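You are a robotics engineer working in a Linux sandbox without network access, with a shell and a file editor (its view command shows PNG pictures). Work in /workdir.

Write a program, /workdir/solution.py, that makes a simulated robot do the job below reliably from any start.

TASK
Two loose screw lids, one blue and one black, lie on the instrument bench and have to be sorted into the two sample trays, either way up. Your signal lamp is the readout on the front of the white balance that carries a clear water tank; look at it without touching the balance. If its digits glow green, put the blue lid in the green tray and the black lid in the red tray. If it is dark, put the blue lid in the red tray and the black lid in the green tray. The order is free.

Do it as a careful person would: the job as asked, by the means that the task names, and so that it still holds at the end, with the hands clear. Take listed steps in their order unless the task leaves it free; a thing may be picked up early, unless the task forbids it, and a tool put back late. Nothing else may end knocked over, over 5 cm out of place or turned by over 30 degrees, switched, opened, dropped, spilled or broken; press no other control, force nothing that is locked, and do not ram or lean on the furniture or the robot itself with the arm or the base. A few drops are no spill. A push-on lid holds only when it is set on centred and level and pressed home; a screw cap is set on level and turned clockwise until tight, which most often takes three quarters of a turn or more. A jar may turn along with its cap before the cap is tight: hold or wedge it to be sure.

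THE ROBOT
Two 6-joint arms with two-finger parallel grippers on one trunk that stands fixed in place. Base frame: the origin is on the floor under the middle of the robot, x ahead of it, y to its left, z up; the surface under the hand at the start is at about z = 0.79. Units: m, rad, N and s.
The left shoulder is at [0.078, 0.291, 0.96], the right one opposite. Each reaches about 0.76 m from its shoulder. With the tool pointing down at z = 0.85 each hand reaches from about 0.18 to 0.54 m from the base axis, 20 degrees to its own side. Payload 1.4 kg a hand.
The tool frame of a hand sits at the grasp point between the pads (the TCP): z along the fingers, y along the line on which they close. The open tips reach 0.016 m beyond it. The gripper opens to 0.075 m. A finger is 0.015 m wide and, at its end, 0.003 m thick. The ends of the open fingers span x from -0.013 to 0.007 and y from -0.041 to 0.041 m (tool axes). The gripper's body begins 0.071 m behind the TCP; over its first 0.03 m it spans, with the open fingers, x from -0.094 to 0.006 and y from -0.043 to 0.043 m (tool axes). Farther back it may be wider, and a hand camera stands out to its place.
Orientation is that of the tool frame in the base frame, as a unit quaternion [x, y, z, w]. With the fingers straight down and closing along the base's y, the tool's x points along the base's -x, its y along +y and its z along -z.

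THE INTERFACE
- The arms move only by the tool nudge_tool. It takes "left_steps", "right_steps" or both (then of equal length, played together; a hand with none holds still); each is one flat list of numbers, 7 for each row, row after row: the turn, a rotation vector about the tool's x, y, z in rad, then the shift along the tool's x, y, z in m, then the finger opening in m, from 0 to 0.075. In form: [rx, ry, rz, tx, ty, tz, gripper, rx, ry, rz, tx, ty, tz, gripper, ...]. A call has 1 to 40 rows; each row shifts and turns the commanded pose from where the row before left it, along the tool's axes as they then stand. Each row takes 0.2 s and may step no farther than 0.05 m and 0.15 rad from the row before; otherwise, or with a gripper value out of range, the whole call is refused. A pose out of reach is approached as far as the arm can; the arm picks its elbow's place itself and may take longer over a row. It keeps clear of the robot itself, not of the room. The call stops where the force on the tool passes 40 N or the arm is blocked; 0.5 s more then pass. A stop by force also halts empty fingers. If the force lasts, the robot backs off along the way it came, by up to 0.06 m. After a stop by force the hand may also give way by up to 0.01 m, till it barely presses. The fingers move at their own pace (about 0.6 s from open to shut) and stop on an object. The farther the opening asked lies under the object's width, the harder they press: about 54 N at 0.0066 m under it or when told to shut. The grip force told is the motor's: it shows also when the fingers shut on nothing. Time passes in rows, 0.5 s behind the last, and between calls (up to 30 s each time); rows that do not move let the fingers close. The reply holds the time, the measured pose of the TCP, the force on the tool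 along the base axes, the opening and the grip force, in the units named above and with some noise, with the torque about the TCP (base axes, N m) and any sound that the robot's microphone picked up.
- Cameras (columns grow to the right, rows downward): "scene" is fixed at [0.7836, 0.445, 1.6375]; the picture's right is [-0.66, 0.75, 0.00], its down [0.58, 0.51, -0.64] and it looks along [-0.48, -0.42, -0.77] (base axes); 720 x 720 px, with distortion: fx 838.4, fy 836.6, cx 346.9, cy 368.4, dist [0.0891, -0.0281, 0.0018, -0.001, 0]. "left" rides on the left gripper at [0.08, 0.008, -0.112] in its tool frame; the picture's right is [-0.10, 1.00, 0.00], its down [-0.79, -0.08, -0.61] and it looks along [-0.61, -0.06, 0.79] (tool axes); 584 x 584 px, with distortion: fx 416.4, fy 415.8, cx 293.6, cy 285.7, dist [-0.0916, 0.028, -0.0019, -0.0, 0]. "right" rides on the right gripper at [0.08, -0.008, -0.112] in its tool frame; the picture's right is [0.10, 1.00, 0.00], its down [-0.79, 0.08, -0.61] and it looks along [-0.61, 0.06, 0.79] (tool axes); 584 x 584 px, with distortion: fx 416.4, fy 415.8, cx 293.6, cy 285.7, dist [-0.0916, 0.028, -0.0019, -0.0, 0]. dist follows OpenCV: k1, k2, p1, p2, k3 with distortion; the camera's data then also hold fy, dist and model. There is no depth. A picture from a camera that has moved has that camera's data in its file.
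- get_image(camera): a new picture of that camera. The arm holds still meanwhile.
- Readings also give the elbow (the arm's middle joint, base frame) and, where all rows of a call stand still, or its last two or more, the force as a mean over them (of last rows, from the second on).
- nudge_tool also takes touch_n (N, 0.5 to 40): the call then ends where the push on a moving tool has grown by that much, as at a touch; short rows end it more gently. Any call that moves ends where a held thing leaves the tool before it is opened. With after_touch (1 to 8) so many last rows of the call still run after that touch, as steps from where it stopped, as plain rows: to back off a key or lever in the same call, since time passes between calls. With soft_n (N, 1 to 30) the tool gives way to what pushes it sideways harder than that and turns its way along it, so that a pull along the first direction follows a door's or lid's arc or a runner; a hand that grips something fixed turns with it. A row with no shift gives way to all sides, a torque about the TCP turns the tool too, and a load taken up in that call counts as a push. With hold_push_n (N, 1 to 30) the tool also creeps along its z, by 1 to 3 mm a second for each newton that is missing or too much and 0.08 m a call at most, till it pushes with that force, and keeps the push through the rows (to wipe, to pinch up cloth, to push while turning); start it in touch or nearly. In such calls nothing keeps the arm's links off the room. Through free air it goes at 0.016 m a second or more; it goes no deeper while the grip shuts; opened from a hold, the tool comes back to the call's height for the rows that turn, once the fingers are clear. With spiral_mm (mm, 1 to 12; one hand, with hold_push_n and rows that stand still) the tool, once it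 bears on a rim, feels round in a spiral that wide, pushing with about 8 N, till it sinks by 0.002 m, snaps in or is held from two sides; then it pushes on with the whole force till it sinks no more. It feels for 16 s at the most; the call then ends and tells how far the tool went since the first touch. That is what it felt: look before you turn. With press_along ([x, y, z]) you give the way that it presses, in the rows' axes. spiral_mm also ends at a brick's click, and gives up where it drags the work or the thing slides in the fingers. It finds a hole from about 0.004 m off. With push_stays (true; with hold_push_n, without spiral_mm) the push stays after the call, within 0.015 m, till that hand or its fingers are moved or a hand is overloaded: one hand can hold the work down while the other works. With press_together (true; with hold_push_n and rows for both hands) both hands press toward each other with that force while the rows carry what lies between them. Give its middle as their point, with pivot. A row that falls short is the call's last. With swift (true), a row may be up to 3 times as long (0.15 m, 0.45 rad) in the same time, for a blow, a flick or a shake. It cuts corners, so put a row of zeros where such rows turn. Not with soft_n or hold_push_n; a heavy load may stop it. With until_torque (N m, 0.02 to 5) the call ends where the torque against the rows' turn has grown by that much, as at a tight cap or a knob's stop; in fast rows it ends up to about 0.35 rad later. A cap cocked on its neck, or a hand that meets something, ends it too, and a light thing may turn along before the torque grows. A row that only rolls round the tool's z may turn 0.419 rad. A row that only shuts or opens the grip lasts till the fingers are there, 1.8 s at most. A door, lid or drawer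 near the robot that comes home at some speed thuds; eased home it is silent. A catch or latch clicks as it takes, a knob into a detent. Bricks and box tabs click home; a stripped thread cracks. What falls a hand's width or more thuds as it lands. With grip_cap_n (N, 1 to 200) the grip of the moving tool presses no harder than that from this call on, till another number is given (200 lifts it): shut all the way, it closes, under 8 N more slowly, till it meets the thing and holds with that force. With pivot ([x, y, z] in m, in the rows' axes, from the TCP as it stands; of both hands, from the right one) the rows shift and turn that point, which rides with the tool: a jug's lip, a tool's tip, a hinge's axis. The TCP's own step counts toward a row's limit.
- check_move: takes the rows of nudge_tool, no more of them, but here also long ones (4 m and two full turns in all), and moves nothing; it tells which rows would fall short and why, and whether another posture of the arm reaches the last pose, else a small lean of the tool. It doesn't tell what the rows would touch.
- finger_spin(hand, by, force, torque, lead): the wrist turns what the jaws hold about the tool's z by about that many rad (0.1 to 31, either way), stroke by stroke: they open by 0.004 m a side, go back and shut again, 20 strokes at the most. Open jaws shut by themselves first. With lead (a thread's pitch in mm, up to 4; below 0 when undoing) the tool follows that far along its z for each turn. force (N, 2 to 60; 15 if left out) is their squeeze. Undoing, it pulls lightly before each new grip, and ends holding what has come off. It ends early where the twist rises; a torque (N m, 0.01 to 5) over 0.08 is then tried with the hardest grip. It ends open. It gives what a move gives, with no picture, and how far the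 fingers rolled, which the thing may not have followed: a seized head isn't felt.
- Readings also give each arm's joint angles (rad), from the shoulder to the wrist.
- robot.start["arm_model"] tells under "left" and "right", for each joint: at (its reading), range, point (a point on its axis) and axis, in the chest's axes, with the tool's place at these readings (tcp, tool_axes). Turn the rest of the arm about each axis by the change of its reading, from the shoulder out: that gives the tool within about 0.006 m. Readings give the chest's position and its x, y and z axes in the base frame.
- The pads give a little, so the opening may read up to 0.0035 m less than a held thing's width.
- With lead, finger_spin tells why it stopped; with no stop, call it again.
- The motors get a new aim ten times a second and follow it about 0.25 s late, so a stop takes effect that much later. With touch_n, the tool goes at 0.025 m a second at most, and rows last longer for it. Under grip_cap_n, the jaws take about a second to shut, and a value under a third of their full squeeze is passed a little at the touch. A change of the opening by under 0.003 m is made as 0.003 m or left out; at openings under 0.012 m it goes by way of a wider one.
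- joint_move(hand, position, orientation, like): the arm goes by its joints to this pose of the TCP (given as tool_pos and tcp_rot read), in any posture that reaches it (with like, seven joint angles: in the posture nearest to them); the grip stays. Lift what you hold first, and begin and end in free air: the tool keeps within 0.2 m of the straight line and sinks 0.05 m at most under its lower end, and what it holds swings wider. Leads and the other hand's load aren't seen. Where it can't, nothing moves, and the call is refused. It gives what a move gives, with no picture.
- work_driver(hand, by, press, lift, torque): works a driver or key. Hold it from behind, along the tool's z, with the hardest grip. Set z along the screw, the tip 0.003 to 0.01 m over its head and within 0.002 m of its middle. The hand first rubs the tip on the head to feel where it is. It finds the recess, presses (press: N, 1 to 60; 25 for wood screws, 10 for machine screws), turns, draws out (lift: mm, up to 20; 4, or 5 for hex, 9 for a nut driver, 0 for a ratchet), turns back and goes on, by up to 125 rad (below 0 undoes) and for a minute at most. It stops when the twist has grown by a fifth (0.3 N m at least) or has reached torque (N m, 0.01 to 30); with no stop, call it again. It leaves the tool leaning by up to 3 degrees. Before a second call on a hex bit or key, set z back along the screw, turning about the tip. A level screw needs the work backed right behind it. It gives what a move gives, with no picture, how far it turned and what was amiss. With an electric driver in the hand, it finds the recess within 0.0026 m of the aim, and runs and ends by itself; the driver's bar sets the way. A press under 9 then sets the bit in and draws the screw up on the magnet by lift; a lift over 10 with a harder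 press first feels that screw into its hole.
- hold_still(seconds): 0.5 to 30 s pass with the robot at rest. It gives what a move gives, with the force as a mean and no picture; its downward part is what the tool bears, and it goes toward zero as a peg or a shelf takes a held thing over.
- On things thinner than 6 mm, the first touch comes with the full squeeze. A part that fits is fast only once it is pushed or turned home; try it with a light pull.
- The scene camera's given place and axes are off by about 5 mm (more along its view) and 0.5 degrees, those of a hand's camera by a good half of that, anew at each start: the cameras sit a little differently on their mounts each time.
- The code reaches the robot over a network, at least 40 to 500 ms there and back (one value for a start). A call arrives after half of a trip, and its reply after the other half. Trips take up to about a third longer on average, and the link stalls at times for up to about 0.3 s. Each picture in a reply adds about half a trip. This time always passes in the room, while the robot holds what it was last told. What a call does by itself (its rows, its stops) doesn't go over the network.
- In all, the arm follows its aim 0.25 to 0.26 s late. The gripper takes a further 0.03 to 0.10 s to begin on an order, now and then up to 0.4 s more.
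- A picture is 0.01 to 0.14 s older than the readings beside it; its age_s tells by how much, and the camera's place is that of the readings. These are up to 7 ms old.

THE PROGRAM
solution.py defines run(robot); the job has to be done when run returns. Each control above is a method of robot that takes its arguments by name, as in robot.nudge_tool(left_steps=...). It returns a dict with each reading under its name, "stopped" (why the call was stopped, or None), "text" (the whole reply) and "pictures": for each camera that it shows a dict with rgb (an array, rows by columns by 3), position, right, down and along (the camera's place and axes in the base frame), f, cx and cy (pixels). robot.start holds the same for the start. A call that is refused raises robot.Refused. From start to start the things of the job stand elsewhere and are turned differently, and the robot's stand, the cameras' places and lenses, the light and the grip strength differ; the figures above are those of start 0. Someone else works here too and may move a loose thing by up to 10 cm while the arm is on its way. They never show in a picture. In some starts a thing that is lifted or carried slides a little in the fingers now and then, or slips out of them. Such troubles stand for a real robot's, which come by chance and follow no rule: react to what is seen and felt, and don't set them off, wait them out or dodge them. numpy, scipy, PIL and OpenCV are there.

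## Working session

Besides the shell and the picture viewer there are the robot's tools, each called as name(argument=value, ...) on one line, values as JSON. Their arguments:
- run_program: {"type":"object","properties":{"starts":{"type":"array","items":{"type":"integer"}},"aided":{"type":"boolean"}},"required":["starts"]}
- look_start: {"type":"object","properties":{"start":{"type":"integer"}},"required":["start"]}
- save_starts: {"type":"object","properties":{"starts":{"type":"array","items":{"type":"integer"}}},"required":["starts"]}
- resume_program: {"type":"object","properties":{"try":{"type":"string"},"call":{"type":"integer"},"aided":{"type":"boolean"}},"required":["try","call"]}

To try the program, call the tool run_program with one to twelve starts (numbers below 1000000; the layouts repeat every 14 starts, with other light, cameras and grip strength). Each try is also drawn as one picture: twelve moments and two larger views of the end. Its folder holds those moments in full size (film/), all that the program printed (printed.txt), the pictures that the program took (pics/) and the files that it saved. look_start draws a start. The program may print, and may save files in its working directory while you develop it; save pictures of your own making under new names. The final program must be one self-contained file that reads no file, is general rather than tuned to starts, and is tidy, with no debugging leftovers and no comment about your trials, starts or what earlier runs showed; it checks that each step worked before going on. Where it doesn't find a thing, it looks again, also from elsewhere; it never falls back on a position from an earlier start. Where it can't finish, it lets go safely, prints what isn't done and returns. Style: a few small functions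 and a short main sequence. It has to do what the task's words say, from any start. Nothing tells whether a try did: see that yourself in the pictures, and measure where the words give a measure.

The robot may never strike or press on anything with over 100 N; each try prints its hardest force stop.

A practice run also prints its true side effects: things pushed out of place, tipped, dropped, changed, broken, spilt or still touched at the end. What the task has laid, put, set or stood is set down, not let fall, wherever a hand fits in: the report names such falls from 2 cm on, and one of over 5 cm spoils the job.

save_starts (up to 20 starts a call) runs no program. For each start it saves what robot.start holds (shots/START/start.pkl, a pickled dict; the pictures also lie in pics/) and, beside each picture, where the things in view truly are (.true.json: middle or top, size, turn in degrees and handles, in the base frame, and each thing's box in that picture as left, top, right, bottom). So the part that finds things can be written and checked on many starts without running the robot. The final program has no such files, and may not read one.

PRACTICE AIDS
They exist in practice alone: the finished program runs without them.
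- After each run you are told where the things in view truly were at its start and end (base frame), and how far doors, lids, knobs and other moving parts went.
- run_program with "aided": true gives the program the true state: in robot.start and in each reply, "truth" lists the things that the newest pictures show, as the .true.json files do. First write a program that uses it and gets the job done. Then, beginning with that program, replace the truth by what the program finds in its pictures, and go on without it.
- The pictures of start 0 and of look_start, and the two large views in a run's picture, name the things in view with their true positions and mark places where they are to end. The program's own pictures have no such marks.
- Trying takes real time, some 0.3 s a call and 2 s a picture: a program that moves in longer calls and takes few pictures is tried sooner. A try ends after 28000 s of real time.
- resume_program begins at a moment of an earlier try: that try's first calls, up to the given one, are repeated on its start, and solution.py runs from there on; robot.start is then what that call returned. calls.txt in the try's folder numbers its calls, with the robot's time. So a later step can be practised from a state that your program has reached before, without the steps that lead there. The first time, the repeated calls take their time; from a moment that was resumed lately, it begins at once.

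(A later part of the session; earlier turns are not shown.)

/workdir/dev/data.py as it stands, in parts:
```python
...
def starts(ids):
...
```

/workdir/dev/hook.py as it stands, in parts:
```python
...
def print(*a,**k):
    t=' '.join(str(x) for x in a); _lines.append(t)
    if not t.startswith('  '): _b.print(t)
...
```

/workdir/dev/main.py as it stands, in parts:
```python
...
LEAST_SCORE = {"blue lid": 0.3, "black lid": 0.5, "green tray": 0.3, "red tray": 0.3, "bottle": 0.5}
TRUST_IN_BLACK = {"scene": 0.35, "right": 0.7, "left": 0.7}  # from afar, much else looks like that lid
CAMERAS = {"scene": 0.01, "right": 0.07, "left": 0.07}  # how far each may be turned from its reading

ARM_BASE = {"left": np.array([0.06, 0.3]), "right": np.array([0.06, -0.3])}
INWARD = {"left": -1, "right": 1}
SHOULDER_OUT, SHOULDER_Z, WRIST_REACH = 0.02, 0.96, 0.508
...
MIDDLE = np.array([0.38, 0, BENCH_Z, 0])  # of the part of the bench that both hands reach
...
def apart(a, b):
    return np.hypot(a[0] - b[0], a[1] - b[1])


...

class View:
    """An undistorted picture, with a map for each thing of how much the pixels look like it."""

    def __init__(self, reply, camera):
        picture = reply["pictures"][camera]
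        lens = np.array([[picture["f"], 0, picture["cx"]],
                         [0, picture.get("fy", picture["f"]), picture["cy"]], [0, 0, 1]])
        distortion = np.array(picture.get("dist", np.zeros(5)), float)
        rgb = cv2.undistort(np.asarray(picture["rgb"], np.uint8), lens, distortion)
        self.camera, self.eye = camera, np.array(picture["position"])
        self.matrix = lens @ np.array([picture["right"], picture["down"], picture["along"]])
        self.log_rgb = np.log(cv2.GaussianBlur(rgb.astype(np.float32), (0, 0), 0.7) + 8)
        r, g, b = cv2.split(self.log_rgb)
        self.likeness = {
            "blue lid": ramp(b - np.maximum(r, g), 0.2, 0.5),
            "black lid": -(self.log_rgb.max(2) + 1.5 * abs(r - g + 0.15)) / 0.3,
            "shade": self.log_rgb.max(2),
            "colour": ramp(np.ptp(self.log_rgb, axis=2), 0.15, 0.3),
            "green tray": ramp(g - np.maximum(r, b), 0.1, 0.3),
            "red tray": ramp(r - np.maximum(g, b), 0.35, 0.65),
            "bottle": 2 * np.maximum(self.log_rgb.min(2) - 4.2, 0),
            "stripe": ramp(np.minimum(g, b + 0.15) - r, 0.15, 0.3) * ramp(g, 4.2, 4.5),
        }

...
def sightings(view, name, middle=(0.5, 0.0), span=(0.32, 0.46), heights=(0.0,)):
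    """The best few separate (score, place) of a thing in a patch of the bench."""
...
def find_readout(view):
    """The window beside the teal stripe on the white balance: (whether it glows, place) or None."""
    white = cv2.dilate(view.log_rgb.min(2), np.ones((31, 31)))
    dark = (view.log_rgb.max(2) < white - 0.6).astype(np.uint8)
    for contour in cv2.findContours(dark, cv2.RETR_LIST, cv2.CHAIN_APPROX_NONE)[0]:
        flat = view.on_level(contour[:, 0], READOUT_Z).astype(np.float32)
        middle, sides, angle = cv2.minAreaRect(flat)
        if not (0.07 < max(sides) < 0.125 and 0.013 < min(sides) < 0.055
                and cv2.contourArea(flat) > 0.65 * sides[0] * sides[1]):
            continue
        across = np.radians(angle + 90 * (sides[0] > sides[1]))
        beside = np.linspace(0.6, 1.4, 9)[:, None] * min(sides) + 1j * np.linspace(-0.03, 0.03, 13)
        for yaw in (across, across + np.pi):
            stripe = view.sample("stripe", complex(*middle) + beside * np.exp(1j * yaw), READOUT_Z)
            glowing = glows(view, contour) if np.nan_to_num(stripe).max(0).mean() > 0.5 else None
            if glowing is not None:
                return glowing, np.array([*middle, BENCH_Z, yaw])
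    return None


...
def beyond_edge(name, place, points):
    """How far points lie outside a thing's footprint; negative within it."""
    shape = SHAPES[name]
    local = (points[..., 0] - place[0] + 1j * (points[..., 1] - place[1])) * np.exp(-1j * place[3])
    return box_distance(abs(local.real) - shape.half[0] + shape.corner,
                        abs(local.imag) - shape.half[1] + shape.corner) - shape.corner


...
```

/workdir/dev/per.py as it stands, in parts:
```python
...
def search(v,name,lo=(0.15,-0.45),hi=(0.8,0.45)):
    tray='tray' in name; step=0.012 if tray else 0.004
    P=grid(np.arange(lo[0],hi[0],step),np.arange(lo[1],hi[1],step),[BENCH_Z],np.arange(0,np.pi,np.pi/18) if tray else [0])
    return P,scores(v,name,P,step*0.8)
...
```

View /workdir/dev/m.png

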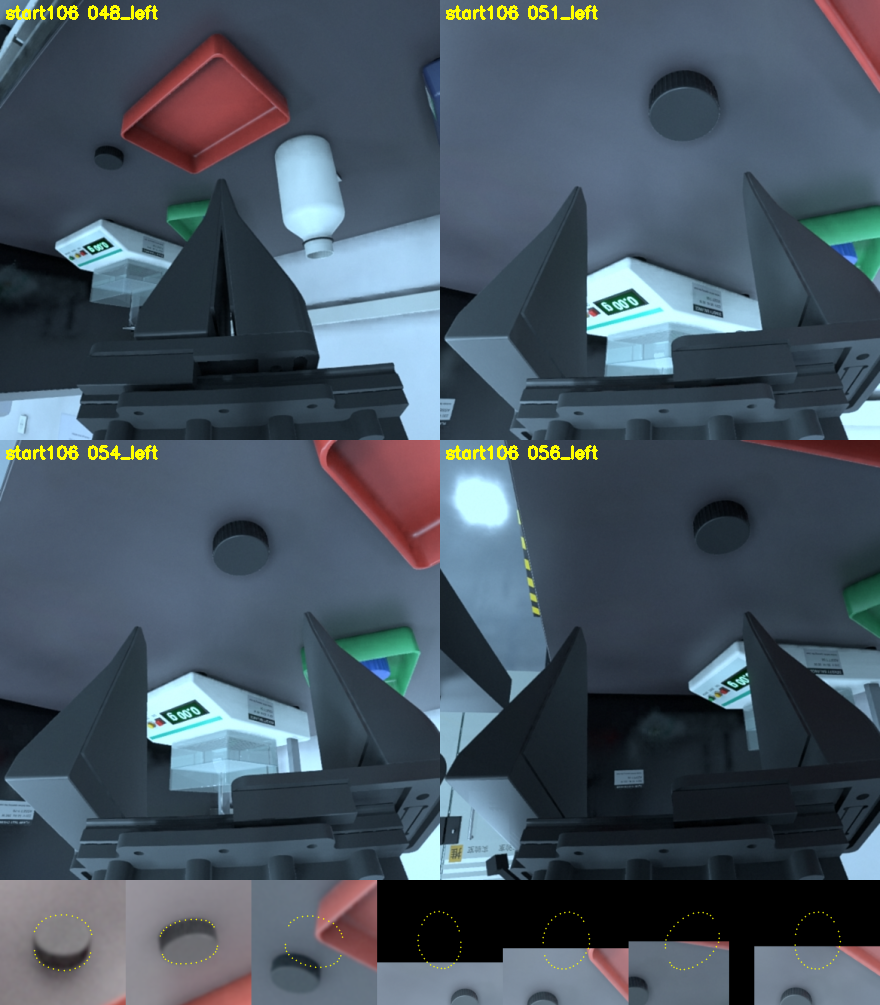

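save_starts(starts=[106,200,201,202,203,204,205,206,207,208,209,210,211,212,213,214,215,216,217,218])

```text
shots/106: start.pkl, pics/000_scene.true.json, pics/000_right.true.json, pics/000_left.true.json
shots/200: start.pkl, pics/000_scene.true.json, pics/000_right.true.json, pics/000_left.true.json
shots/201: start.pkl, pics/000_scene.true.json, pics/000_right.true.json, pics/000_left.true.json
shots/202: start.pkl, pics/000_scene.true.json, pics/000_right.true.json, pics/000_left.true.json
shots/203: start.pkl, pics/000_scene.true.json, pics/000_right.true.json, pics/000_left.true.json
shots/204: start.pkl, pics/000_scene.true.json, pics/000_right.true.json, pics/000_left.true.json
shots/205: start.pkl, pics/000_scene.true.json, pics/000_right.true.json, pics/000_left.true.json
shots/206: start.pkl, pics/000_scene.true.json, pics/000_right.true.json, pics/000_left.true.json
shots/207: start.pkl, pics/000_scene.true.json, pics/000_right.true.json, pics/000_left.true.json
shots/208: start.pkl, pics/000_scene.true.json, pics/000_right.true.json, pics/000_left.true.json
shots/209: start.pkl, pics/000_scene.true.json, pics/000_right.true.json, pics/000_left.true.json
shots/210: start.pkl, pics/000_scene.true.json, pics/000_right.true.json, pics/000_left.true.json
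shots/211: start.pkl, pics/000_scene.true.json, pics/000_right.true.json, pics/000_left.true.json
shots/212: start.pkl, pics/000_scene.true.json, pics/000_right.true.json, pics/000_left.true.json
shots/213: start.pkl, pics/000_scene.true.json, pics/000_right.true.json, pics/000_left.true.json
shots/214: start.pkl, pics/000_scene.true.json, pics/000_right.true.json, pics/000_left.true.json
shots/215: start.pkl, pics/000_scene.true.json, pics/000_right.true.json, pics/000_left.true.json
shots/216: start.pkl, pics/000_scene.true.json, pics/000_right.true.json, pics/000_left.true.json
shots/217: start.pkl, pics/000_scene.true.json, pics/000_right.true.json, pics/000_left.true.json
shots/218: start.pkl, pics/000_scene.true.json, pics/000_right.true.json, pics/000_left.true.json
```

save_starts(starts=[219,220,221,222,223,224,225,226,227,228,229,230,231,232,233,234,235,236,237,238])

```text
shots/219: start.pkl, pics/000_scene.true.json, pics/000_right.true.json, pics/000_left.true.json
shots/220: start.pkl, pics/000_scene.true.json, pics/000_right.true.json, pics/000_left.true.json
shots/221: start.pkl, pics/000_scene.true.json, pics/000_right.true.json, pics/000_left.true.json
shots/222: start.pkl, pics/000_scene.true.json, pics/000_right.true.json, pics/000_left.true.json
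shots/223: start.pkl, pics/000_scene.true.json, pics/000_right.true.json, pics/000_left.true.json
shots/224: start.pkl, pics/000_scene.true.json, pics/000_right.true.json, pics/000_left.true.json
shots/225: start.pkl, pics/000_scene.true.json, pics/000_right.true.json, pics/000_left.true.json
shots/226: start.pkl, pics/000_scene.true.json, pics/000_right.true.json, pics/000_left.true.json
shots/227: start.pkl, pics/000_scene.true.json, pics/000_right.true.json, pics/000_left.true.json
shots/228: start.pkl, pics/000_scene.true.json, pics/000_right.true.json, pics/000_left.true.json
shots/229: start.pkl, pics/000_scene.true.json, pics/000_right.true.json, pics/000_left.true.json
shots/230: start.pkl, pics/000_scene.true.json, pics/000_right.true.json, pics/000_left.true.json
shots/231: start.pkl, pics/000_scene.true.json, pics/000_right.true.json, pics/000_left.true.json
shots/232: start.pkl, pics/000_scene.true.json, pics/000_right.true.json, pics/000_left.true.json
shots/233: start.pkl, pics/000_scene.true.json, pics/000_right.true.json, pics/000_left.true.json
shots/234: start.pkl, pics/000_scene.true.json, pics/000_right.true.json, pics/000_left.true.json
shots/235: start.pkl, pics/000_scene.true.json, pics/000_right.true.json, pics/000_left.true.json
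shots/236: start.pkl, pics/000_scene.true.json, pics/000_right.true.json, pics/000_left.true.json
shots/237: start.pkl, pics/000_scene.true.json, pics/000_right.true.json, pics/000_left.true.json
shots/238: start.pkl, pics/000_scene.true.json, pics/000_right.true.json, pics/000_left.true.json
```

save_starts(starts=[239,240,241,242,243,244,245,246,247,248,249,250,251,252,253,254,255,256,257,258])

```text
shots/239: start.pkl, pics/000_scene.true.json, pics/000_right.true.json, pics/000_left.true.json
shots/240: start.pkl, pics/000_scene.true.json, pics/000_right.true.json, pics/000_left.true.json
shots/241: start.pkl, pics/000_scene.true.json, pics/000_right.true.json, pics/000_left.true.json
shots/242: start.pkl, pics/000_scene.true.json, pics/000_right.true.json, pics/000_left.true.json
shots/243: start.pkl, pics/000_scene.true.json, pics/000_right.true.json, pics/000_left.true.json
shots/244: start.pkl, pics/000_scene.true.json, pics/000_right.true.json, pics/000_left.true.json
shots/245: start.pkl, pics/000_scene.true.json, pics/000_right.true.json, pics/000_left.true.json
shots/246: start.pkl, pics/000_scene.true.json, pics/000_right.true.json, pics/000_left.true.json
shots/247: start.pkl, pics/000_scene.true.json, pics/000_right.true.json, pics/000_left.true.json
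shots/248: start.pkl, pics/000_scene.true.json, pics/000_right.true.json, pics/000_left.true.json
shots/249: start.pkl, pics/000_scene.true.json, pics/000_right.true.json, pics/000_left.true.json
shots/250: start.pkl, pics/000_scene.true.json, pics/000_right.true.json, pics/000_left.true.json
shots/251: start.pkl, pics/000_scene.true.json, pics/000_right.true.json, pics/000_left.true.json
shots/252: start.pkl, pics/000_scene.true.json, pics/000_right.true.json, pics/000_left.true.json
shots/253: start.pkl, pics/000_scene.true.json, pics/000_right.true.json, pics/000_left.true.json
shots/254: start.pkl, pics/000_scene.true.json, pics/000_right.true.json, pics/000_left.true.json
shots/255: start.pkl, pics/000_scene.true.json, pics/000_right.true.json, pics/000_left.true.json
shots/256: start.pkl, pics/000_scene.true.json, pics/000_right.true.json, pics/000_left.true.json
shots/257: start.pkl, pics/000_scene.true.json, pics/000_right.true.json, pics/000_left.true.json
shots/258: start.pkl, pics/000_scene.true.json, pics/000_right.true.json, pics/000_left.true.json
```

save_starts(starts=[259,260,261,262,263,264,265,266,267,268,269,270,271,272,273,274,275,276,277,278])

```text
shots/259: start.pkl, pics/000_scene.true.json, pics/000_right.true.json, pics/000_left.true.json
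shots/260: start.pkl, pics/000_scene.true.json, pics/000_right.true.json, pics/000_left.true.json
shots/261: start.pkl, pics/000_scene.true.json, pics/000_right.true.json, pics/000_left.true.json
shots/262: start.pkl, pics/000_scene.true.json, pics/000_right.true.json, pics/000_left.true.json
shots/263: start.pkl, pics/000_scene.true.json, pics/000_right.true.json, pics/000_left.true.json
shots/264: start.pkl, pics/000_scene.true.json, pics/000_right.true.json, pics/000_left.true.json
shots/265: start.pkl, pics/000_scene.true.json, pics/000_right.true.json, pics/000_left.true.json
shots/266: start.pkl, pics/000_scene.true.json, pics/000_right.true.json, pics/000_left.true.json
shots/267: start.pkl, pics/000_scene.true.json, pics/000_right.true.json, pics/000_left.true.json
shots/268: start.pkl, pics/000_scene.true.json, pics/000_right.true.json, pics/000_left.true.json
shots/269: start.pkl, pics/000_scene.true.json, pics/000_right.true.json, pics/000_left.true.json
shots/270: start.pkl, pics/000_scene.true.json, pics/000_right.true.json, pics/000_left.true.json
shots/271: start.pkl, pics/000_scene.true.json, pics/000_right.true.json, pics/000_left.true.json
shots/272: start.pkl, pics/000_scene.true.json, pics/000_right.true.json, pics/000_left.true.json
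shots/273: start.pkl, pics/000_scene.true.json, pics/000_right.true.json, pics/000_left.true.json
shots/274: start.pkl, pics/000_scene.true.json, pics/000_right.true.json, pics/000_left.true.json
shots/275: start.pkl, pics/000_scene.true.json, pics/000_right.true.json, pics/000_left.true.json
shots/276: start.pkl, pics/000_scene.true.json, pics/000_right.true.json, pics/000_left.true.json
shots/277: start.pkl, pics/000_scene.true.json, pics/000_right.true.json, pics/000_left.true.json
shots/278: start.pkl, pics/000_scene.true.json, pics/000_right.true.json, pics/000_left.true.json
```

```bash
cd /workdir; ls shots | wc -l; ls shots/106 shots/106/pics; nproc; for f in mkset ev10 ev8 ev9; do echo "--- $f"; cat dev/$f.py; done
```

```text
120
shots/106:
pics
start.pkl

shots/106/pics:
000_left.json
000_left.png
000_left.true.json
000_right.json
000_right.png
000_right.true.json
000_scene.json
000_scene.png
000_scene.true.json
2
--- mkset
# close hand pictures with the true place of each lid at that moment (from the aided logs)
import glob,re,os,pickle,numpy as np
out=[]
for d in sorted(glob.glob('runs/0*_start*')):
    f=d+'/log.txt' if os.path.exists(d+'/log.txt') else d+'/printed.txt'
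    if not os.path.exists(f): continue
    pics=sorted((os.path.basename(p)[:-4] for p in glob.glob(d+'/pics/*.png') if not os.path.basename(p).startswith('000')),key=lambda n:int(n.split('_')[0]))
    calls=[l.split() for l in open(d+'/calls.txt')]
    gi=[int(c[0]) for c in calls if c and c[-1]=='get_image']
    if len(gi)!=len(pics): print('skip',d,len(gi),len(pics)); continue
    last=0; L=open(f).read().split('\n')
    for i,l in enumerate(L):
        m=re.match(r'\s*#(\d+) ',l)
        if m: last=int(m.group(1))
        m=re.match(r'\s*look (left|right) (blue lid|black lid|green tray|red tray) (\S+) \[([^\]]+)\] err mm \[([^\]]+)\]( tilt)?',l)
        if m and last+1 in gi:
            n=pics[gi.index(last+1)]
            if not n.endswith(m.group(1)): continue
            p=np.array(m.group(4).split(),float); e=np.array(m.group(5).split(),float)/1000
            out.append((d,n,m.group(2),p[:3]-e,bool(m.group(6))))
            if 'tray' in m.group(2) and (abs(out[-1][3][2]-0.79)>0.002): out.pop()
pickle.dump(out,open('dev/closeset.pkl','wb')); print(len(out),sum(o[2]=='black lid' for o in out))
--- ev10
# close looks at the trays: fit error with look_closely as the program calls it
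import sys,importlib,pickle,json,cv2,numpy as np; sys.path.insert(0,'/workdir/dev')
from multiprocessing import Pool
M=importlib.import_module(sys.argv[1]); KIND=sys.argv[2] if len(sys.argv)>2 else 'tray'
def pic(d,n):
    j=json.load(open(f'{d}/pics/{n}.json')); j['rgb']=np.ascontiguousarray(cv2.imread(f'{d}/pics/{n}.png')[:,:,::-1]); return j
class R: start={}
import re
from data import starts
TT={i:T for i,s,T,B in starts(range(14))}
SHIFT=float(sys.argv[3]) if len(sys.argv)>3 else 0.012
def job(it):
    d,n,name,t,tilt=it; cam=n.split('_')[1]; v=M.View({'pictures':{cam:pic(d,n)}},cam)
    px=v.matrix@(t+[0,0,.01]-v.eye); px=px[:2]/px[2] if px[2]>0 else np.array([-1,-1])
    if 'lid' in name and (not(30<px[0]<554 and 20<px[1]<330) or np.linalg.norm(t-v.eye)>0.4): return None
    w=M.Worker(R); w.places['balance']=np.array([5,5,0,0.]); k=int(re.search(r'start(\d+)',d).group(1))%14; rng=np.random.default_rng(int(n.split('_')[0])+k); a=rng.uniform(0,6.3)
    yaw=np.radians(TT[k]['tray pass' if 'green' in name else 'tray hold']['yaw'])+rng.normal(0,.03+SHIFT*2) if 'tray' in name else 0
    m=w.look_closely(v,name,np.array([t[0]+SHIFT*np.cos(a),t[1]+SHIFT*np.sin(a),0.79,yaw]))
    return (np.nan,)*3 if np.isinf(m) else tuple((w.places[name][:3]-t)*1000)
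if __name__=='__main__':
    items=[i for i in pickle.load(open('dev/closeset.pkl','rb')) if KIND in i[2] and not ('015_start38' in i[0] and int(i[1].split('_')[0])>250) and not ('015_start36' in i[0] and int(i[1].split('_')[0])>120)]
    items=list({(i[0],i[1],i[2]):i for i in items if not i[0].startswith('runs/00') or i[0][5:8]>='008'}.values())
    R_=[(i,r) for i,r in zip(items,Pool(2).map(job,items)) if r]
    A=np.array([r for _,r in R_]); np.set_printoptions(suppress=True,precision=1,linewidth=200)
    print(len(A),'missed',np.isnan(A[:,0]).sum(),'err rms',np.sqrt(np.nanmean(A**2,0)),'z range',np.nanpercentile(A[:,2],[0,2,10,90,98,100]))
    for i,r in R_:
        if not np.hypot(r[0],r[1])<22: print(i[0][5:],i[1],i[2],i[4],np.array(r))
--- ev8
# close looks at the lids: score near the truth, best false score, fit error
import sys,importlib,pickle,json,cv2,numpy as np; sys.path.insert(0,'/workdir/dev')
from multiprocessing import Pool
M=importlib.import_module(sys.argv[1]); NAME=sys.argv[2]+' lid'
def pic(d,n):
    j=json.load(open(f'{d}/pics/{n}.json')); j['rgb']=np.ascontiguousarray(cv2.imread(f'{d}/pics/{n}.png')[:,:,::-1]); return j
def job(it):
    d,n,name,t,tilt=it; cam=n.split('_')[1]; v=M.View({'pictures':{cam:pic(d,n)}},cam)
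    px=v.matrix@(t+[0,0,.01]-v.eye); px=px[:2]/px[2] if px[2]>0 else np.array([-1,-1])
    rng=np.linalg.norm(t-v.eye)
    if not(30<px[0]<554 and 20<px[1]<330) or rng>0.4: return None
    places=M.grid(np.arange(t[0]-.13,t[0]+.13,.004),np.arange(t[1]-.13,t[1]+.13,.004),M.BENCH_Z+np.array([-.012,0,.012]),[0])
    S=M.outline_scores(v,name,places,M.SHAPES[name].half[1]*.15); near=M.apart(places.T,t)<0.045
    p=M.refine(v,name,places[near][S[near].argmax()],True)
    return S[near].max(),S[~near].max(),rng,*(p[:3]-t)*1000
if __name__=='__main__':
    items=[i for i in pickle.load(open('dev/closeset.pkl','rb')) if i[2]==NAME and not i[4]]
    R=[(i,r) for i,r in zip(items,Pool(2).map(job,items)) if r]
    A=np.array([r for _,r in R]); np.set_printoptions(suppress=True,precision=2,linewidth=200)
    print(len(A),'true',np.sort(A[:,0])[:14],'\nfalse',np.sort(A[:,1])[::-1][:10],'\nerr rms',np.sqrt((A[:,3:]**2).mean(0)))
    for i,r in R:
        if r[0]<M.LEAST_SCORE[NAME]+.1 or r[1]>M.LEAST_SCORE[NAME]-.05 or np.hypot(r[3],r[4])>18 or abs(r[5])>14: print(i[0][5:],i[1],np.array(r))
--- ev9
# parked and scene views: true and false scores of the black lid
import sys,importlib; sys.path.insert(0,'/workdir/dev')
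import glob,re,os,json,cv2,numpy as np
from data import starts
from multiprocessing import Pool
M=importlib.import_module(sys.argv[1])
def pic(d,n):
    j=json.load(open(f'{d}/pics/{n}.json')); j['rgb']=np.ascontiguousarray(cv2.imread(f'{d}/pics/{n}.png')[:,:,::-1]); return j
TT={i:T for i,s,T,B in starts(range(14))}
items=[(f'shots/{i}','000_scene',i%14) for i in range(40)]
for d in sorted(glob.glob('runs/0*_*'))[2:]:
    k=int(re.search(r'start(\d+)',d).group(1))%14
    items+=[(d,n,k) for n in sorted(os.path.basename(f)[:-4] for f in glob.glob(d+'/pics/*.png'))[3:6]]
def job(it):
    d,n,k=it; T=TT[k]; v=M.View({'pictures':{n[4:]:pic(d,n)}},n[4:]); b=T['density balance']['centre']
    places=M.grid(np.arange(.18,.82,.004),np.arange(-.46,.46,.004),[M.BENCH_Z],[0])
    places=places[M.beyond_edge('balance',np.array([b[0],b[1],0,0]),places)>0]
    S=M.outline_scores(v,'black lid',places,.00315); near=M.apart(places.T,T['lid']['centre'])<(0.05 if 'scene' in n else 0.1)
    return S[near].max(),S[~near].max(),*places[~near][S[~near].argmax()][:2]
if __name__=='__main__':
    R=np.array(Pool(2).map(job,items)); np.set_printoptions(suppress=True,precision=2,linewidth=200)
    for tag,sel in(('scene',[('scene' in i[1]) for i in items]),('hand',[('scene' not in i[1]) for i in items])):
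        r=R[sel]
        print(tag,'true',np.sort(r[:,0])[:14],'\n   false',np.sort(r[:,1])[::-1][:14],'inverted',int((r[:,1]>r[:,0]).sum()),'/',len(r))
    if len(sys.argv)>2:
      for it,r in zip(items,R):
        if r[1]>0.6: print(it,r)
```

```bash
cd /workdir; cat dev/data.py; cat > dev/cast.py <<'E'
import sys,glob,os,json,cv2,numpy as np
np.set_printoptions(suppress=True,precision=2,linewidth=200)
def stats(f):
    rgb=cv2.imread(f)[:,:,::-1]; L=np.log(cv2.GaussianBlur(rgb.astype(np.float32),(0,0),0.7)+8)[::4,::4].reshape(-1,3)
    c=L-L[:,1:2]; ok=(np.ptp(L,axis=1)<0.5)&(L.max(1)<5.5)&(L.max(1)>3.5)
    n=cv2.imread(f)[:,:,1].astype(np.float32); hp=n-cv2.GaussianBlur(n,(0,0),1.5)
    return [*np.median(c[ok],0)[[0,2]],np.exp(np.median(L[:,1]))-8,np.percentile(rgb[...,1],98),(rgb.min(2)>250).mean(),np.median(abs(hp))]
if __name__=='__main__':
    ids=sorted(int(x) for x in os.listdir('shots'))
    for cam in ('scene','right','left'):
        A=np.array([stats(f'shots/{i}/pics/000_{cam}.png') for i in ids])
        print(cam,'r-g b-g median p98 clipped grain')
        for q in (0,5,25,50,75,95,100): print('  ',q,np.percentile(A,q,axis=0))
        d=A[:,1]-A[:,0]; o=np.argsort(d); print('  warm',[(ids[k],round(float(d[k]),2)) for k in o[:6]],'\n  cold',[(ids[k],round(float(d[k]),2)) for k in o[::-1][:10]])
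        o=np.argsort(A[:,2]); print('  dark',[(ids[k],int(A[k,2])) for k in o[:5]],'bright',[(ids[k],int(A[k,2])) for k in o[::-1][:5]],'grain',[(ids[k],round(float(A[k,5]),1)) for k in np.argsort(-A[:,5])[:5]])
    print('through start 106')
    for f in sorted(glob.glob('runs/022_start106/pics/*_left.png'))[:9]: print(f[-12:],np.array(stats(f)))
E
python dev/cast.py
```

```text
import pickle,json,numpy as np,os
def starts(ids):
    for i in ids:
        s=pickle.load(open(f'/workdir/shots/{i}/start.pkl','rb'))
        T={}; 
        for j in (i%14,i%14+14,i%14+28,i):
            if not os.path.exists(f'/workdir/shots/{j}'): continue
            for c in ['scene','left','right']:
                for t in json.load(open(f'/workdir/shots/{j}/pics/000_{c}.true.json'))['things']: T.setdefault(t['name'],t)
        T.setdefault('density balance',{'centre':[T['cap']['centre'][0]+0.245,T['cap']['centre'][1]-0.17,0.893]})
        boxes={c:{t['name']:t.get('box') for t in json.load(open(f'/workdir/shots/{i}/pics/000_{c}.true.json'))['things']} for c in ['scene','left','right']}
        yield i,s,T,boxes
scene r-g b-g median p98 clipped grain
   0 [ -0.08  -0.05  53.55 175.     0.     0.56]
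   5 [ -0.01  -0.01  58.15 194.     0.     0.61]
   25 [  0.02   0.    69.22 211.     0.     0.74]
   50 [  0.03   0.02  75.54 227.5    0.     1.03]
   75 [  0.05   0.03  80.71 240.25   0.01   1.34]
   95 [  0.07   0.05  90.73 253.     0.02   1.75]
   100 [  0.14   0.09 106.15 255.     0.05   1.95]
  warm [(222, -0.19), (15, -0.15), (20, -0.14), (21, -0.1), (24, -0.09), (264, -0.08)] 
  cold [(33, 0.18), (267, 0.13), (38, 0.05), (11, 0.04), (1, 0.04), (243, 0.04), (26, 0.04), (275, 0.04), (244, 0.04), (257, 0.04)]
  dark [(210, 53), (205, 53), (7, 55), (204, 56), (233, 57)] bright [(271, 106), (234, 99), (34, 97), (232, 95), (30, 93)] grain [(30, 2.0), (237, 1.9), (4, 1.8), (262, 1.8), (260, 1.8)]
right r-g b-g median p98 clipped grain
   0 [ -0.    -0.03  66.85 181.     0.     0.52]
   5 [  0.01  -0.01  80.98 213.75   0.     0.57]
   25 [  0.04   0.    88.25 232.     0.     0.68]
   50 [  0.06   0.01  95.39 245.5    0.01   0.91]
   75 [  0.08   0.03 102.06 254.     0.02   1.25]
   95 [  0.11   0.05 112.35 255.     0.04   1.54]
   100 [  0.14   0.07 149.35 255.     0.06   1.79]
  warm [(269, -0.16), (250, -0.14), (212, -0.12), (36, -0.11), (241, -0.11), (235, -0.11)] 
  cold [(200, 0.05), (106, 0.04), (274, 0.03), (206, 0.03), (211, 0.03), (4, 0.03), (30, 0.02), (207, 0.02), (20, 0.02), (216, 0.02)]
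  dark [(33, 66), (272, 77), (200, 78), (255, 79), (18, 79)] bright [(106, 149), (28, 135), (210, 123), (31, 116), (14, 115)] grain [(28, 1.8), (201, 1.7), (233, 1.6), (204, 1.6), (234, 1.6)]
left r-g b-g median p98 clipped grain
   0 [ -0.17  -0.06  74.72 175.     0.     0.5 ]
   5 [  0.02  -0.01  78.32 201.     0.     0.55]
   25 [  0.05   0.    85.64 223.     0.     0.67]
   50 [  0.07   0.02  90.67 233.     0.     0.87]
   75 [  0.09   0.03  95.83 250.     0.01   1.21]
   95 [  0.12   0.05 102.91 255.     0.03   1.7 ]
   100 [  0.14   0.17 128.61 255.     0.05   1.83]
  warm [(213, -0.17), (4, -0.15), (268, -0.14), (212, -0.13), (207, -0.13), (275, -0.12)] 
  cold [(106, 0.34), (37, 0.03), (200, 0.03), (11, 0.03), (34, 0.02), (254, 0.01), (266, 0.01), (38, 0.01), (14, 0.01), (15, 0.01)]
  dark [(208, 74), (268, 76), (211, 76), (2, 77), (271, 77)] bright [(235, 128), (263, 115), (26, 110), (239, 108), (28, 106)] grain [(257, 1.8), (25, 1.8), (253, 1.7), (30, 1.7), (214, 1.7)]
through start 106
000_left.png [ -0.17   0.17 101.15 232.     0.     0.64]
005_left.png [ -0.2    0.16  74.93 240.     0.     0.66]
008_left.png [ -0.21   0.16  67.79 222.     0.     0.65]
048_left.png [ -0.21   0.16  67.05 219.     0.     0.65]
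051_left.png [ -0.18   0.16  93.95 254.     0.     0.61]
054_left.png [ -0.19   0.16  88.34 253.     0.     0.63]
056_left.png [ -0.21   0.17  58.74 207.     0.     0.63]
062_left.png [ -0.21   0.16  68.9  224.     0.     0.65]
066_left.png [ -0.18   0.16  84.19 237.     0.     0.61]
```

```bash
cd /workdir; cp dev/main.py dev/main_v7.py; cp dev/main.py dev/va.py; cp dev/main.py dev/vb.py; python - <<'E'
base=open('dev/main.py').read()
old='''        self.log_rgb = np.log(cv2.GaussianBlur(rgb.astype(np.float32), (0, 0), 0.7) + 8)
'''
new='''        self.log_rgb = np.log(balanced(cv2.GaussianBlur(rgb.astype(np.float32), (0, 0), 0.7)) + 8)
'''
head='''class View:
'''
def fn(power): return '''def balanced(rgb):
    """The picture without its camera's colour cast and exposure: most of the room is grey."""
    pixels = rgb[::4, ::4].reshape(-1, 3)
    pixels = pixels[(pixels.min(1) > np.maximum(0.5 * pixels.max(1), 20)) & (pixels.max(1) < 245)]
    level = np.median(pixels[:, 1])
    gain = (ROOM_LEVEL / level) ** %s * ROOM_TINT / np.median(pixels / pixels[:, 1:2], axis=0)
    return np.minimum(rgb * gain, 255 * gain.min()).astype(np.float32)


''' % power
for name,p in (('va',0),('vb',1)):
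    s=base.replace(old,new).replace(head,fn(p)+head).replace('\nARM_BASE =','ROOM_LEVEL, ROOM_TINT = 85, np.array([1.05, 1, 1.02])\n\nARM_BASE =',1)
    open(f'dev/{name}.py','w').write(s)
E
cat > dev/aug.py <<'E'
import json,cv2,numpy as np,zlib,os
AUG=float(os.environ.get('AUG',0))
def pic(d,n):
    j=json.load(open(f'{d}/pics/{n}.json')); rgb=np.ascontiguousarray(cv2.imread(f'{d}/pics/{n}.png')[:,:,::-1])
    if AUG:
        r=np.random.default_rng(zlib.crc32((d+n).encode())); t=r.choice([-1,1])*r.uniform(.12,.22)*AUG; g=r.uniform(-.07,.07)*AUG; e=r.choice([-1,1])*r.uniform(.1,.45)*AUG
        rgb=np.clip(rgb*np.exp(np.array([t,g,-t])+e)+.5,0,255).astype(np.uint8)
    j['rgb']=rgb; return j
E
cat > dev/ev11.py <<'E'
# wide views: how often each thing is the best sighting, missed, or beaten by a false one; the readout
import sys,importlib,glob,re,os,pickle,numpy as np,collections; sys.path.insert(0,'/workdir/dev')
from data import starts
from aug import pic
from multiprocessing import Pool
M=importlib.import_module(sys.argv[1]); STEP=int(sys.argv[2])
TT={i:T for i,s,T,B in starts(range(14))}
TN={'blue lid':'cap','black lid':'lid','green tray':'tray pass','red tray':'tray hold','bottle':'cleaner bottle'}
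items=[(f'shots/{i}','000_scene',i%14) for i in sorted(int(x) for x in os.listdir('shots'))]
seen=set()
for d in sorted(glob.glob('runs/0*_*'))[::-1]:
    i=int(re.search(r'start(\d+)',d).group(1))
    if i in seen or d<'runs/009': continue
    seen.add(i); items+=[(d,n,i%14) for n in sorted(os.path.basename(f)[:-4] for f in glob.glob(d+'/pics/*.png'))[4:6]]
items=items[::STEP]
def job(it):
    d,n,k=it; T=TT[k]; cam=n[4:]; v=M.View({'pictures':{cam:pic(d,n)}},cam); b=T['density balance']['centre']; out={}
    for name,tn in TN.items():
        t=T[tn].get('centre',T[tn].get('top')); S=[(s,p) for s,p in M.sightings(v,name) if M.beyond_edge('balance',np.array([b[0],b[1],0,0]),p)>0]
        near=[M.apart(p,t)<(0.04 if cam=='scene' else 0.1) for s,p in S]
        out[name]='miss' if not S else 'hit' if near[0] else 'second' if any(near) else 'false'
    r=M.find_readout(v); out['readout']='miss' if r is None else 'hit' if r[0] and M.apart(r[1],[b[0]-.112,b[1]+.04])<.09 else 'WRONG%s'%r[0]
    return out
if __name__=='__main__':
    R=Pool(2).map(job,items); pickle.dump((items,R),open(f'dev/ev11_{sys.argv[1]}_{os.environ.get("AUG",0)}.pkl','wb'))
    for cam in M.CAMERAS:
        print(' ',cam,'; '.join(f"{name} "+' '.join(f'{k}={c}' for k,c in sorted(collections.Counter(r[name] for i,r in zip(items,R) if cam in i[1]).items())) for name in R[0]))
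E
sed -i 's/^def pic(d,n):/from aug import pic\ndef _pic(d,n):/' dev/ev10.py
export OMP_NUM_THREADS=1 OPENBLAS_NUM_THREADS=1; time python dev/ev11.py main 1
```

```text
  scene blue lid hit=120; black lid false=1 hit=118 second=1; green tray hit=120; red tray hit=120; bottle false=5 hit=71 miss=44; readout hit=101 miss=19
  right blue lid hit=40; black lid hit=40; green tray false=5 hit=28 miss=7; red tray false=2 hit=38; bottle false=3 hit=26 miss=11; readout hit=33 miss=7
  left blue lid hit=40; black lid hit=39 miss=1; green tray false=3 hit=34 miss=3; red tray hit=40; bottle hit=40; readout WRONGTrue=2 hit=21 miss=17
real	2m59.657s
user	4m52.362s
sys	0m57.367s
```

```bash
cd /workdir; export OMP_NUM_THREADS=1 OPENBLAS_NUM_THREADS=1; for m in va vb; do echo $m; python dev/ev11.py $m 1; done
```

```text
va
  scene blue lid hit=120; black lid false=1 hit=118 second=1; green tray hit=120; red tray hit=120; bottle false=5 hit=71 miss=44; readout hit=99 miss=21
  right blue lid hit=40; black lid hit=40; green tray false=4 hit=29 miss=7; red tray false=2 hit=38; bottle false=3 hit=26 miss=11; readout hit=33 miss=7
  left blue lid hit=40; black lid hit=40; green tray false=4 hit=34 miss=2; red tray hit=40; bottle hit=40; readout WRONGTrue=2 hit=21 miss=17
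vb
  scene blue lid hit=120; black lid false=1 hit=118 second=1; green tray hit=120; red tray hit=120; bottle false=4 hit=71 miss=45; readout hit=99 miss=21
  right blue lid hit=40; black lid hit=40; green tray false=4 hit=29 miss=7; red tray false=2 hit=38; bottle false=1 hit=19 miss=20; readout WRONGFalse=1 hit=32 miss=7
  left blue lid hit=40; black lid hit=40; green tray false=4 hit=34 miss=2; red tray hit=40; bottle hit=40; readout WRONGTrue=2 hit=22 miss=16
```

```bash
cd /workdir; export OMP_NUM_THREADS=1 OPENBLAS_NUM_THREADS=1; for m in main va vb; do echo $m AUG; AUG=1 python dev/ev11.py $m 1; done
```

```text
main AUG
  scene blue lid hit=108 miss=12; black lid false=1 hit=22 miss=97; green tray hit=119 miss=1; red tray hit=120; bottle false=4 hit=59 miss=57; readout hit=66 miss=54
  right blue lid hit=34 miss=6; black lid false=1 hit=10 miss=29; green tray false=5 hit=27 miss=8; red tray false=2 hit=37 miss=1; bottle false=3 hit=20 miss=17; readout hit=28 miss=12
  left blue lid hit=32 miss=8; black lid hit=6 miss=34; green tray false=4 hit=26 miss=10; red tray hit=40; bottle hit=36 miss=4; readout WRONGTrue=1 hit=7 miss=32
va AUG
  scene blue lid hit=120; black lid false=1 hit=118 second=1; green tray hit=120; red tray hit=120; bottle false=5 hit=71 miss=44; readout hit=89 miss=31
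  right blue lid hit=40; black lid hit=40; green tray false=6 hit=28 miss=6; red tray false=2 hit=38; bottle false=3 hit=19 miss=18; readout WRONGFalse=1 hit=29 miss=10
  left blue lid hit=40; black lid hit=40; green tray false=4 hit=34 miss=2; red tray hit=40; bottle hit=30 miss=10; readout hit=9 miss=31
vb AUG
  scene blue lid hit=120; black lid false=1 hit=118 second=1; green tray hit=120; red tray hit=120; bottle false=6 hit=71 miss=43; readout hit=89 miss=31
  right blue lid hit=40; black lid hit=40; green tray false=5 hit=29 miss=6; red tray false=2 hit=38; bottle false=1 hit=16 miss=23; readout WRONGFalse=2 hit=27 miss=11
  left blue lid hit=40; black lid hit=40; green tray false=3 hit=34 miss=3; red tray hit=40; bottle hit=38 miss=2; readout WRONGTrue=1 hit=10 miss=29
```

```bash
cd /workdir; cat > dev/rd.py <<'E'
import sys,pickle,importlib,os,cv2,numpy as np; sys.path.insert(0,'dev')
import aug
tiles=[]
def show(m,A,d,n):
    M=importlib.import_module(m); aug.AUG=A; cam=n[4:]; v=M.View({'pictures':{cam:aug.pic(d,n)}},cam); r=M.find_readout(v)
    im=np.ascontiguousarray(np.clip(np.exp(v.log_rgb)-8,0,255).astype(np.uint8)[:,:,::-1])
    if r:
        q=v.matrix@(np.array([*r[1][:2],M.READOUT_Z])-v.eye); cv2.circle(im,tuple(int(x) for x in q[:2]/q[2]),40,(0,255,255),1)
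    cv2.putText(im,f'{m} {A} {d[5:]} {n} {r and r[0]}',(5,25),0,0.7,(0,255,255),2); tiles.append(cv2.resize(im,(400,400),interpolation=cv2.INTER_AREA))
for m,A in (('va',1),('vb',1),('vb',0)):
    items,R=pickle.load(open(f'dev/ev11_{m}_{A}.pkl','rb'))
    for it,r in zip(items,R):
        if r['readout']=='WRONGFalse': print(m,A,it); show(m,A,*it[:2])
items,R0=pickle.load(open('dev/ev11_va_0.pkl','rb')); _,R1=pickle.load(open('dev/ev11_va_1.pkl','rb'))
lost=[it for it,a,b in zip(items,R0,R1) if a['readout']=='hit' and b['readout']=='miss']
for it in [i for i in lost if 'scene' in i[1]][:2]+[i for i in lost if 'left' in i[1]][:3]: show('va',1,*it[:2])
tiles+=[tiles[0]*0]*(-len(tiles)%3)
cv2.imwrite('dev/m.png',np.vstack([np.hstack(tiles[i:i+3]) for i in range(0,len(tiles),3)]))
E
python dev/rd.py
```

```text
va 1 ('runs/012_start1001', '004_right', 7)
vb 1 ('runs/020_start18', '004_right', 4)
vb 1 ('runs/012_start1001', '004_right', 7)
vb 0 ('runs/020_start18', '004_right', 4)
```

View /workdir/dev/m.png

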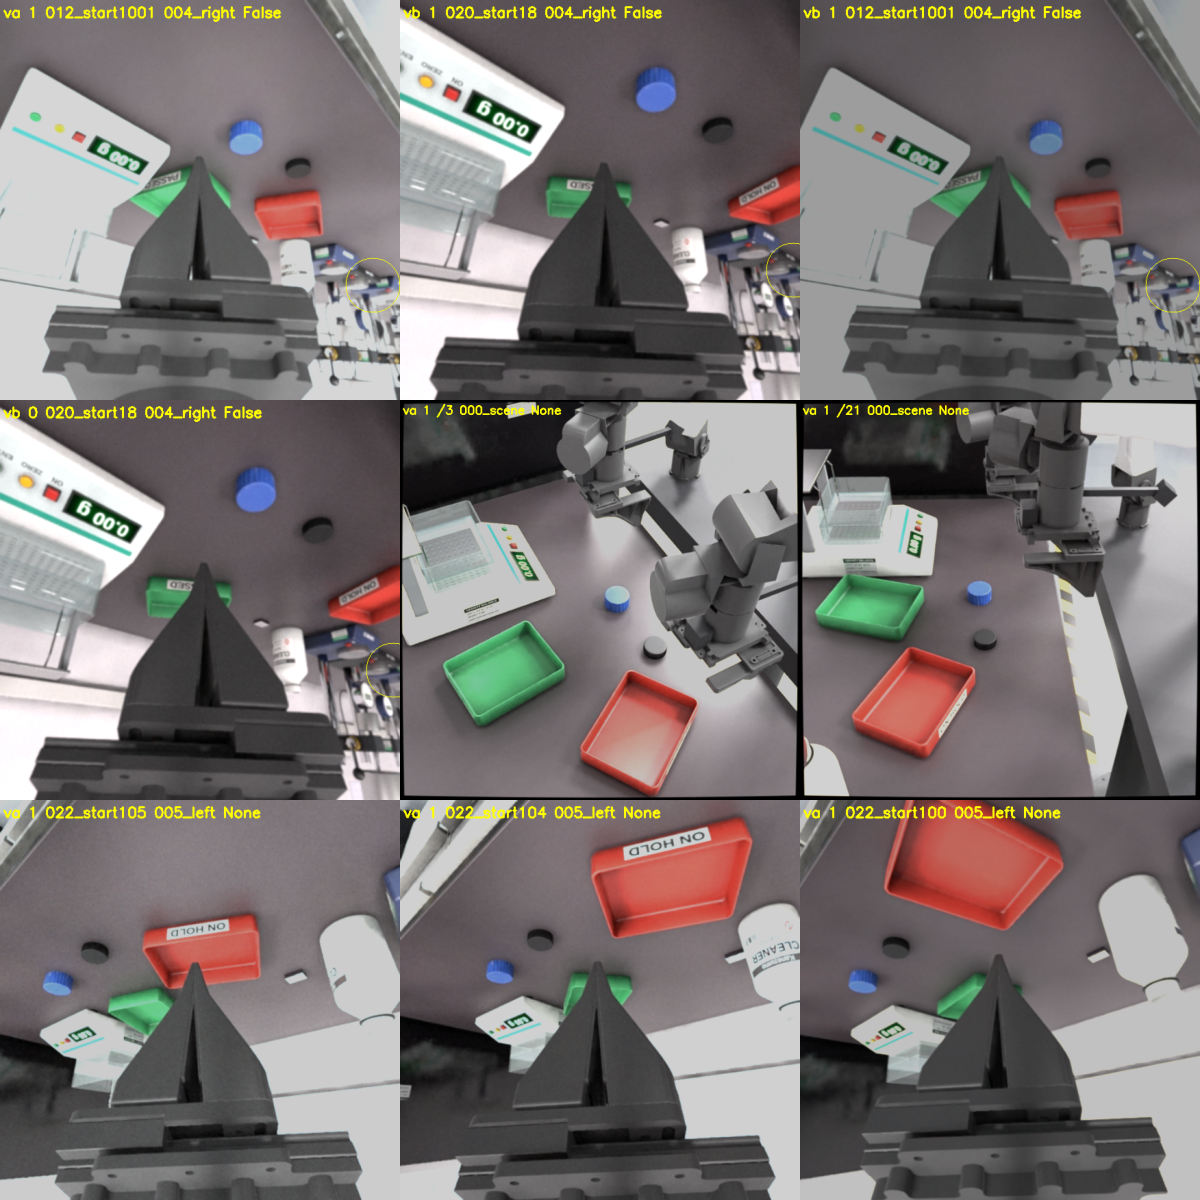

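```bash
cd /workdir; export OMP_NUM_THREADS=1 OPENBLAS_NUM_THREADS=1; python - <<'E'
s=open('dev/vb.py').read()
def rep(a,b):
    global s
    assert s.count(a)==1,a
    s=s.replace(a,b)
rep('ROOM_LEVEL, ROOM_TINT = 85, np.array([1.05, 1, 1.02])\n\nARM_BASE','ARM_BASE')
rep('''TRUST_IN_BLACK =''','''ROOM_GREY = np.array([100, 95, 97])  # the middling colour of a well-balanced picture of the bench
TRUST_IN_BLACK =''')
rep('''  # how far each may be turned from its reading
ARM_BASE''','''  # how far each may be turned from its reading

ARM_BASE''') if '''reading
ARM_BASE''' in s else None
rep('''    level = np.median(pixels[:, 1])
    gain = (ROOM_LEVEL / level) ** 1 * ROOM_TINT / np.median(pixels / pixels[:, 1:2], axis=0)
''','''    gain = ROOM_GREY / np.median(pixels[:, 1]) / np.median(pixels / pixels[:, 1:2], axis=0)
''')
rep('''    for contour in cv2.findContours(dark, cv2.RETR_LIST, cv2.CHAIN_APPROX_NONE)[0]:
''','''    contours = cv2.findContours(dark, cv2.RETR_LIST, cv2.CHAIN_APPROX_NONE)[0]
    for contour in sorted(contours, key=cv2.contourArea, reverse=True):
''')
rep('''        if not (0.07 < max(sides) < 0.125 and 0.013 < min(sides) < 0.055
''','''        if not (0.07 < max(sides) < 0.125 and 0.013 < min(sides) < 0.055 and apart(middle, MIDDLE) < 0.6
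''')
open('dev/vc.py','w').write(s)
E
diff dev/main.py dev/vc.py; python dev/ev11.py vc 1; AUG=1 python dev/ev11.py vc 1
```

```text
35a36
> ROOM_GREY = np.array([100, 95, 97])  # the middling colour of a well-balanced picture of the bench
74a76,83
> def balanced(rgb):
>     """The picture without its camera's colour cast and exposure: most of the room is grey."""
>     pixels = rgb[::4, ::4].reshape(-1, 3)
>     pixels = pixels[(pixels.min(1) > np.maximum(0.5 * pixels.max(1), 20)) & (pixels.max(1) < 245)]
>     gain = ROOM_GREY / np.median(pixels[:, 1]) / np.median(pixels / pixels[:, 1:2], axis=0)
>     return np.minimum(rgb * gain, 255 * gain.min()).astype(np.float32)
> 
> 
86c95
<         self.log_rgb = np.log(cv2.GaussianBlur(rgb.astype(np.float32), (0, 0), 0.7) + 8)
---
>         self.log_rgb = np.log(balanced(cv2.GaussianBlur(rgb.astype(np.float32), (0, 0), 0.7)) + 8)
238c247,248
<     for contour in cv2.findContours(dark, cv2.RETR_LIST, cv2.CHAIN_APPROX_NONE)[0]:
---
>     contours = cv2.findContours(dark, cv2.RETR_LIST, cv2.CHAIN_APPROX_NONE)[0]
>     for contour in sorted(contours, key=cv2.contourArea, reverse=True):
241c251
<         if not (0.07 < max(sides) < 0.125 and 0.013 < min(sides) < 0.055
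---
>         if not (0.07 < max(sides) < 0.125 and 0.013 < min(sides) < 0.055 and apart(middle, MIDDLE) < 0.6
  scene blue lid hit=120; black lid false=1 hit=118 second=1; green tray hit=120; red tray hit=120; bottle false=7 hit=70 miss=43; readout hit=99 miss=21
  right blue lid hit=40; black lid hit=40; green tray false=4 hit=29 miss=7; red tray false=2 hit=38; bottle false=1 hit=8 miss=31; readout hit=33 miss=7
  left blue lid hit=40; black lid hit=40; green tray false=4 hit=34 miss=2; red tray hit=40; bottle hit=38 miss=2; readout WRONGTrue=2 hit=22 miss=16
  scene blue lid hit=120; black lid false=1 hit=118 second=1; green tray hit=120; red tray hit=120; bottle false=7 hit=71 miss=41 second=1; readout hit=89 miss=31
  right blue lid hit=40; black lid hit=40; green tray false=5 hit=29 miss=6; red tray false=2 hit=38; bottle false=1 hit=7 miss=32; readout hit=29 miss=11
  left blue lid hit=40; black lid hit=40; green tray false=3 hit=34 miss=3; red tray hit=40; bottle hit=32 miss=8; readout WRONGTrue=1 hit=10 miss=29
```

```bash
cd /workdir; export OMP_NUM_THREADS=1 OPENBLAS_NUM_THREADS=1; sed -i 's/np.array(\[100, 95, 97\])/np.array([78, 74, 75])/' dev/vc.py; python dev/ev11.py vc 1; AUG=1 python dev/ev11.py vc 1
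```

```text
  scene blue lid hit=120; black lid false=1 hit=118 second=1; green tray hit=120; red tray hit=120; bottle false=4 hit=69 miss=47; readout hit=99 miss=21
  right blue lid hit=40; black lid hit=40; green tray false=4 hit=29 miss=7; red tray false=2 hit=38; bottle false=4 hit=28 miss=8; readout hit=33 miss=7
  left blue lid hit=40; black lid hit=40; green tray false=4 hit=34 miss=2; red tray hit=40; bottle hit=40; readout WRONGTrue=2 hit=21 miss=17
  scene blue lid hit=120; black lid false=1 hit=118 second=1; green tray hit=120; red tray hit=120; bottle false=4 hit=69 miss=47; readout hit=89 miss=31
  right blue lid hit=40; black lid hit=40; green tray false=4 hit=29 miss=7; red tray false=2 hit=38; bottle false=3 hit=26 miss=11; readout hit=28 miss=12
  left blue lid hit=40; black lid hit=40; green tray false=4 hit=34 miss=2; red tray hit=40; bottle hit=40; readout WRONGTrue=1 hit=9 miss=30
```

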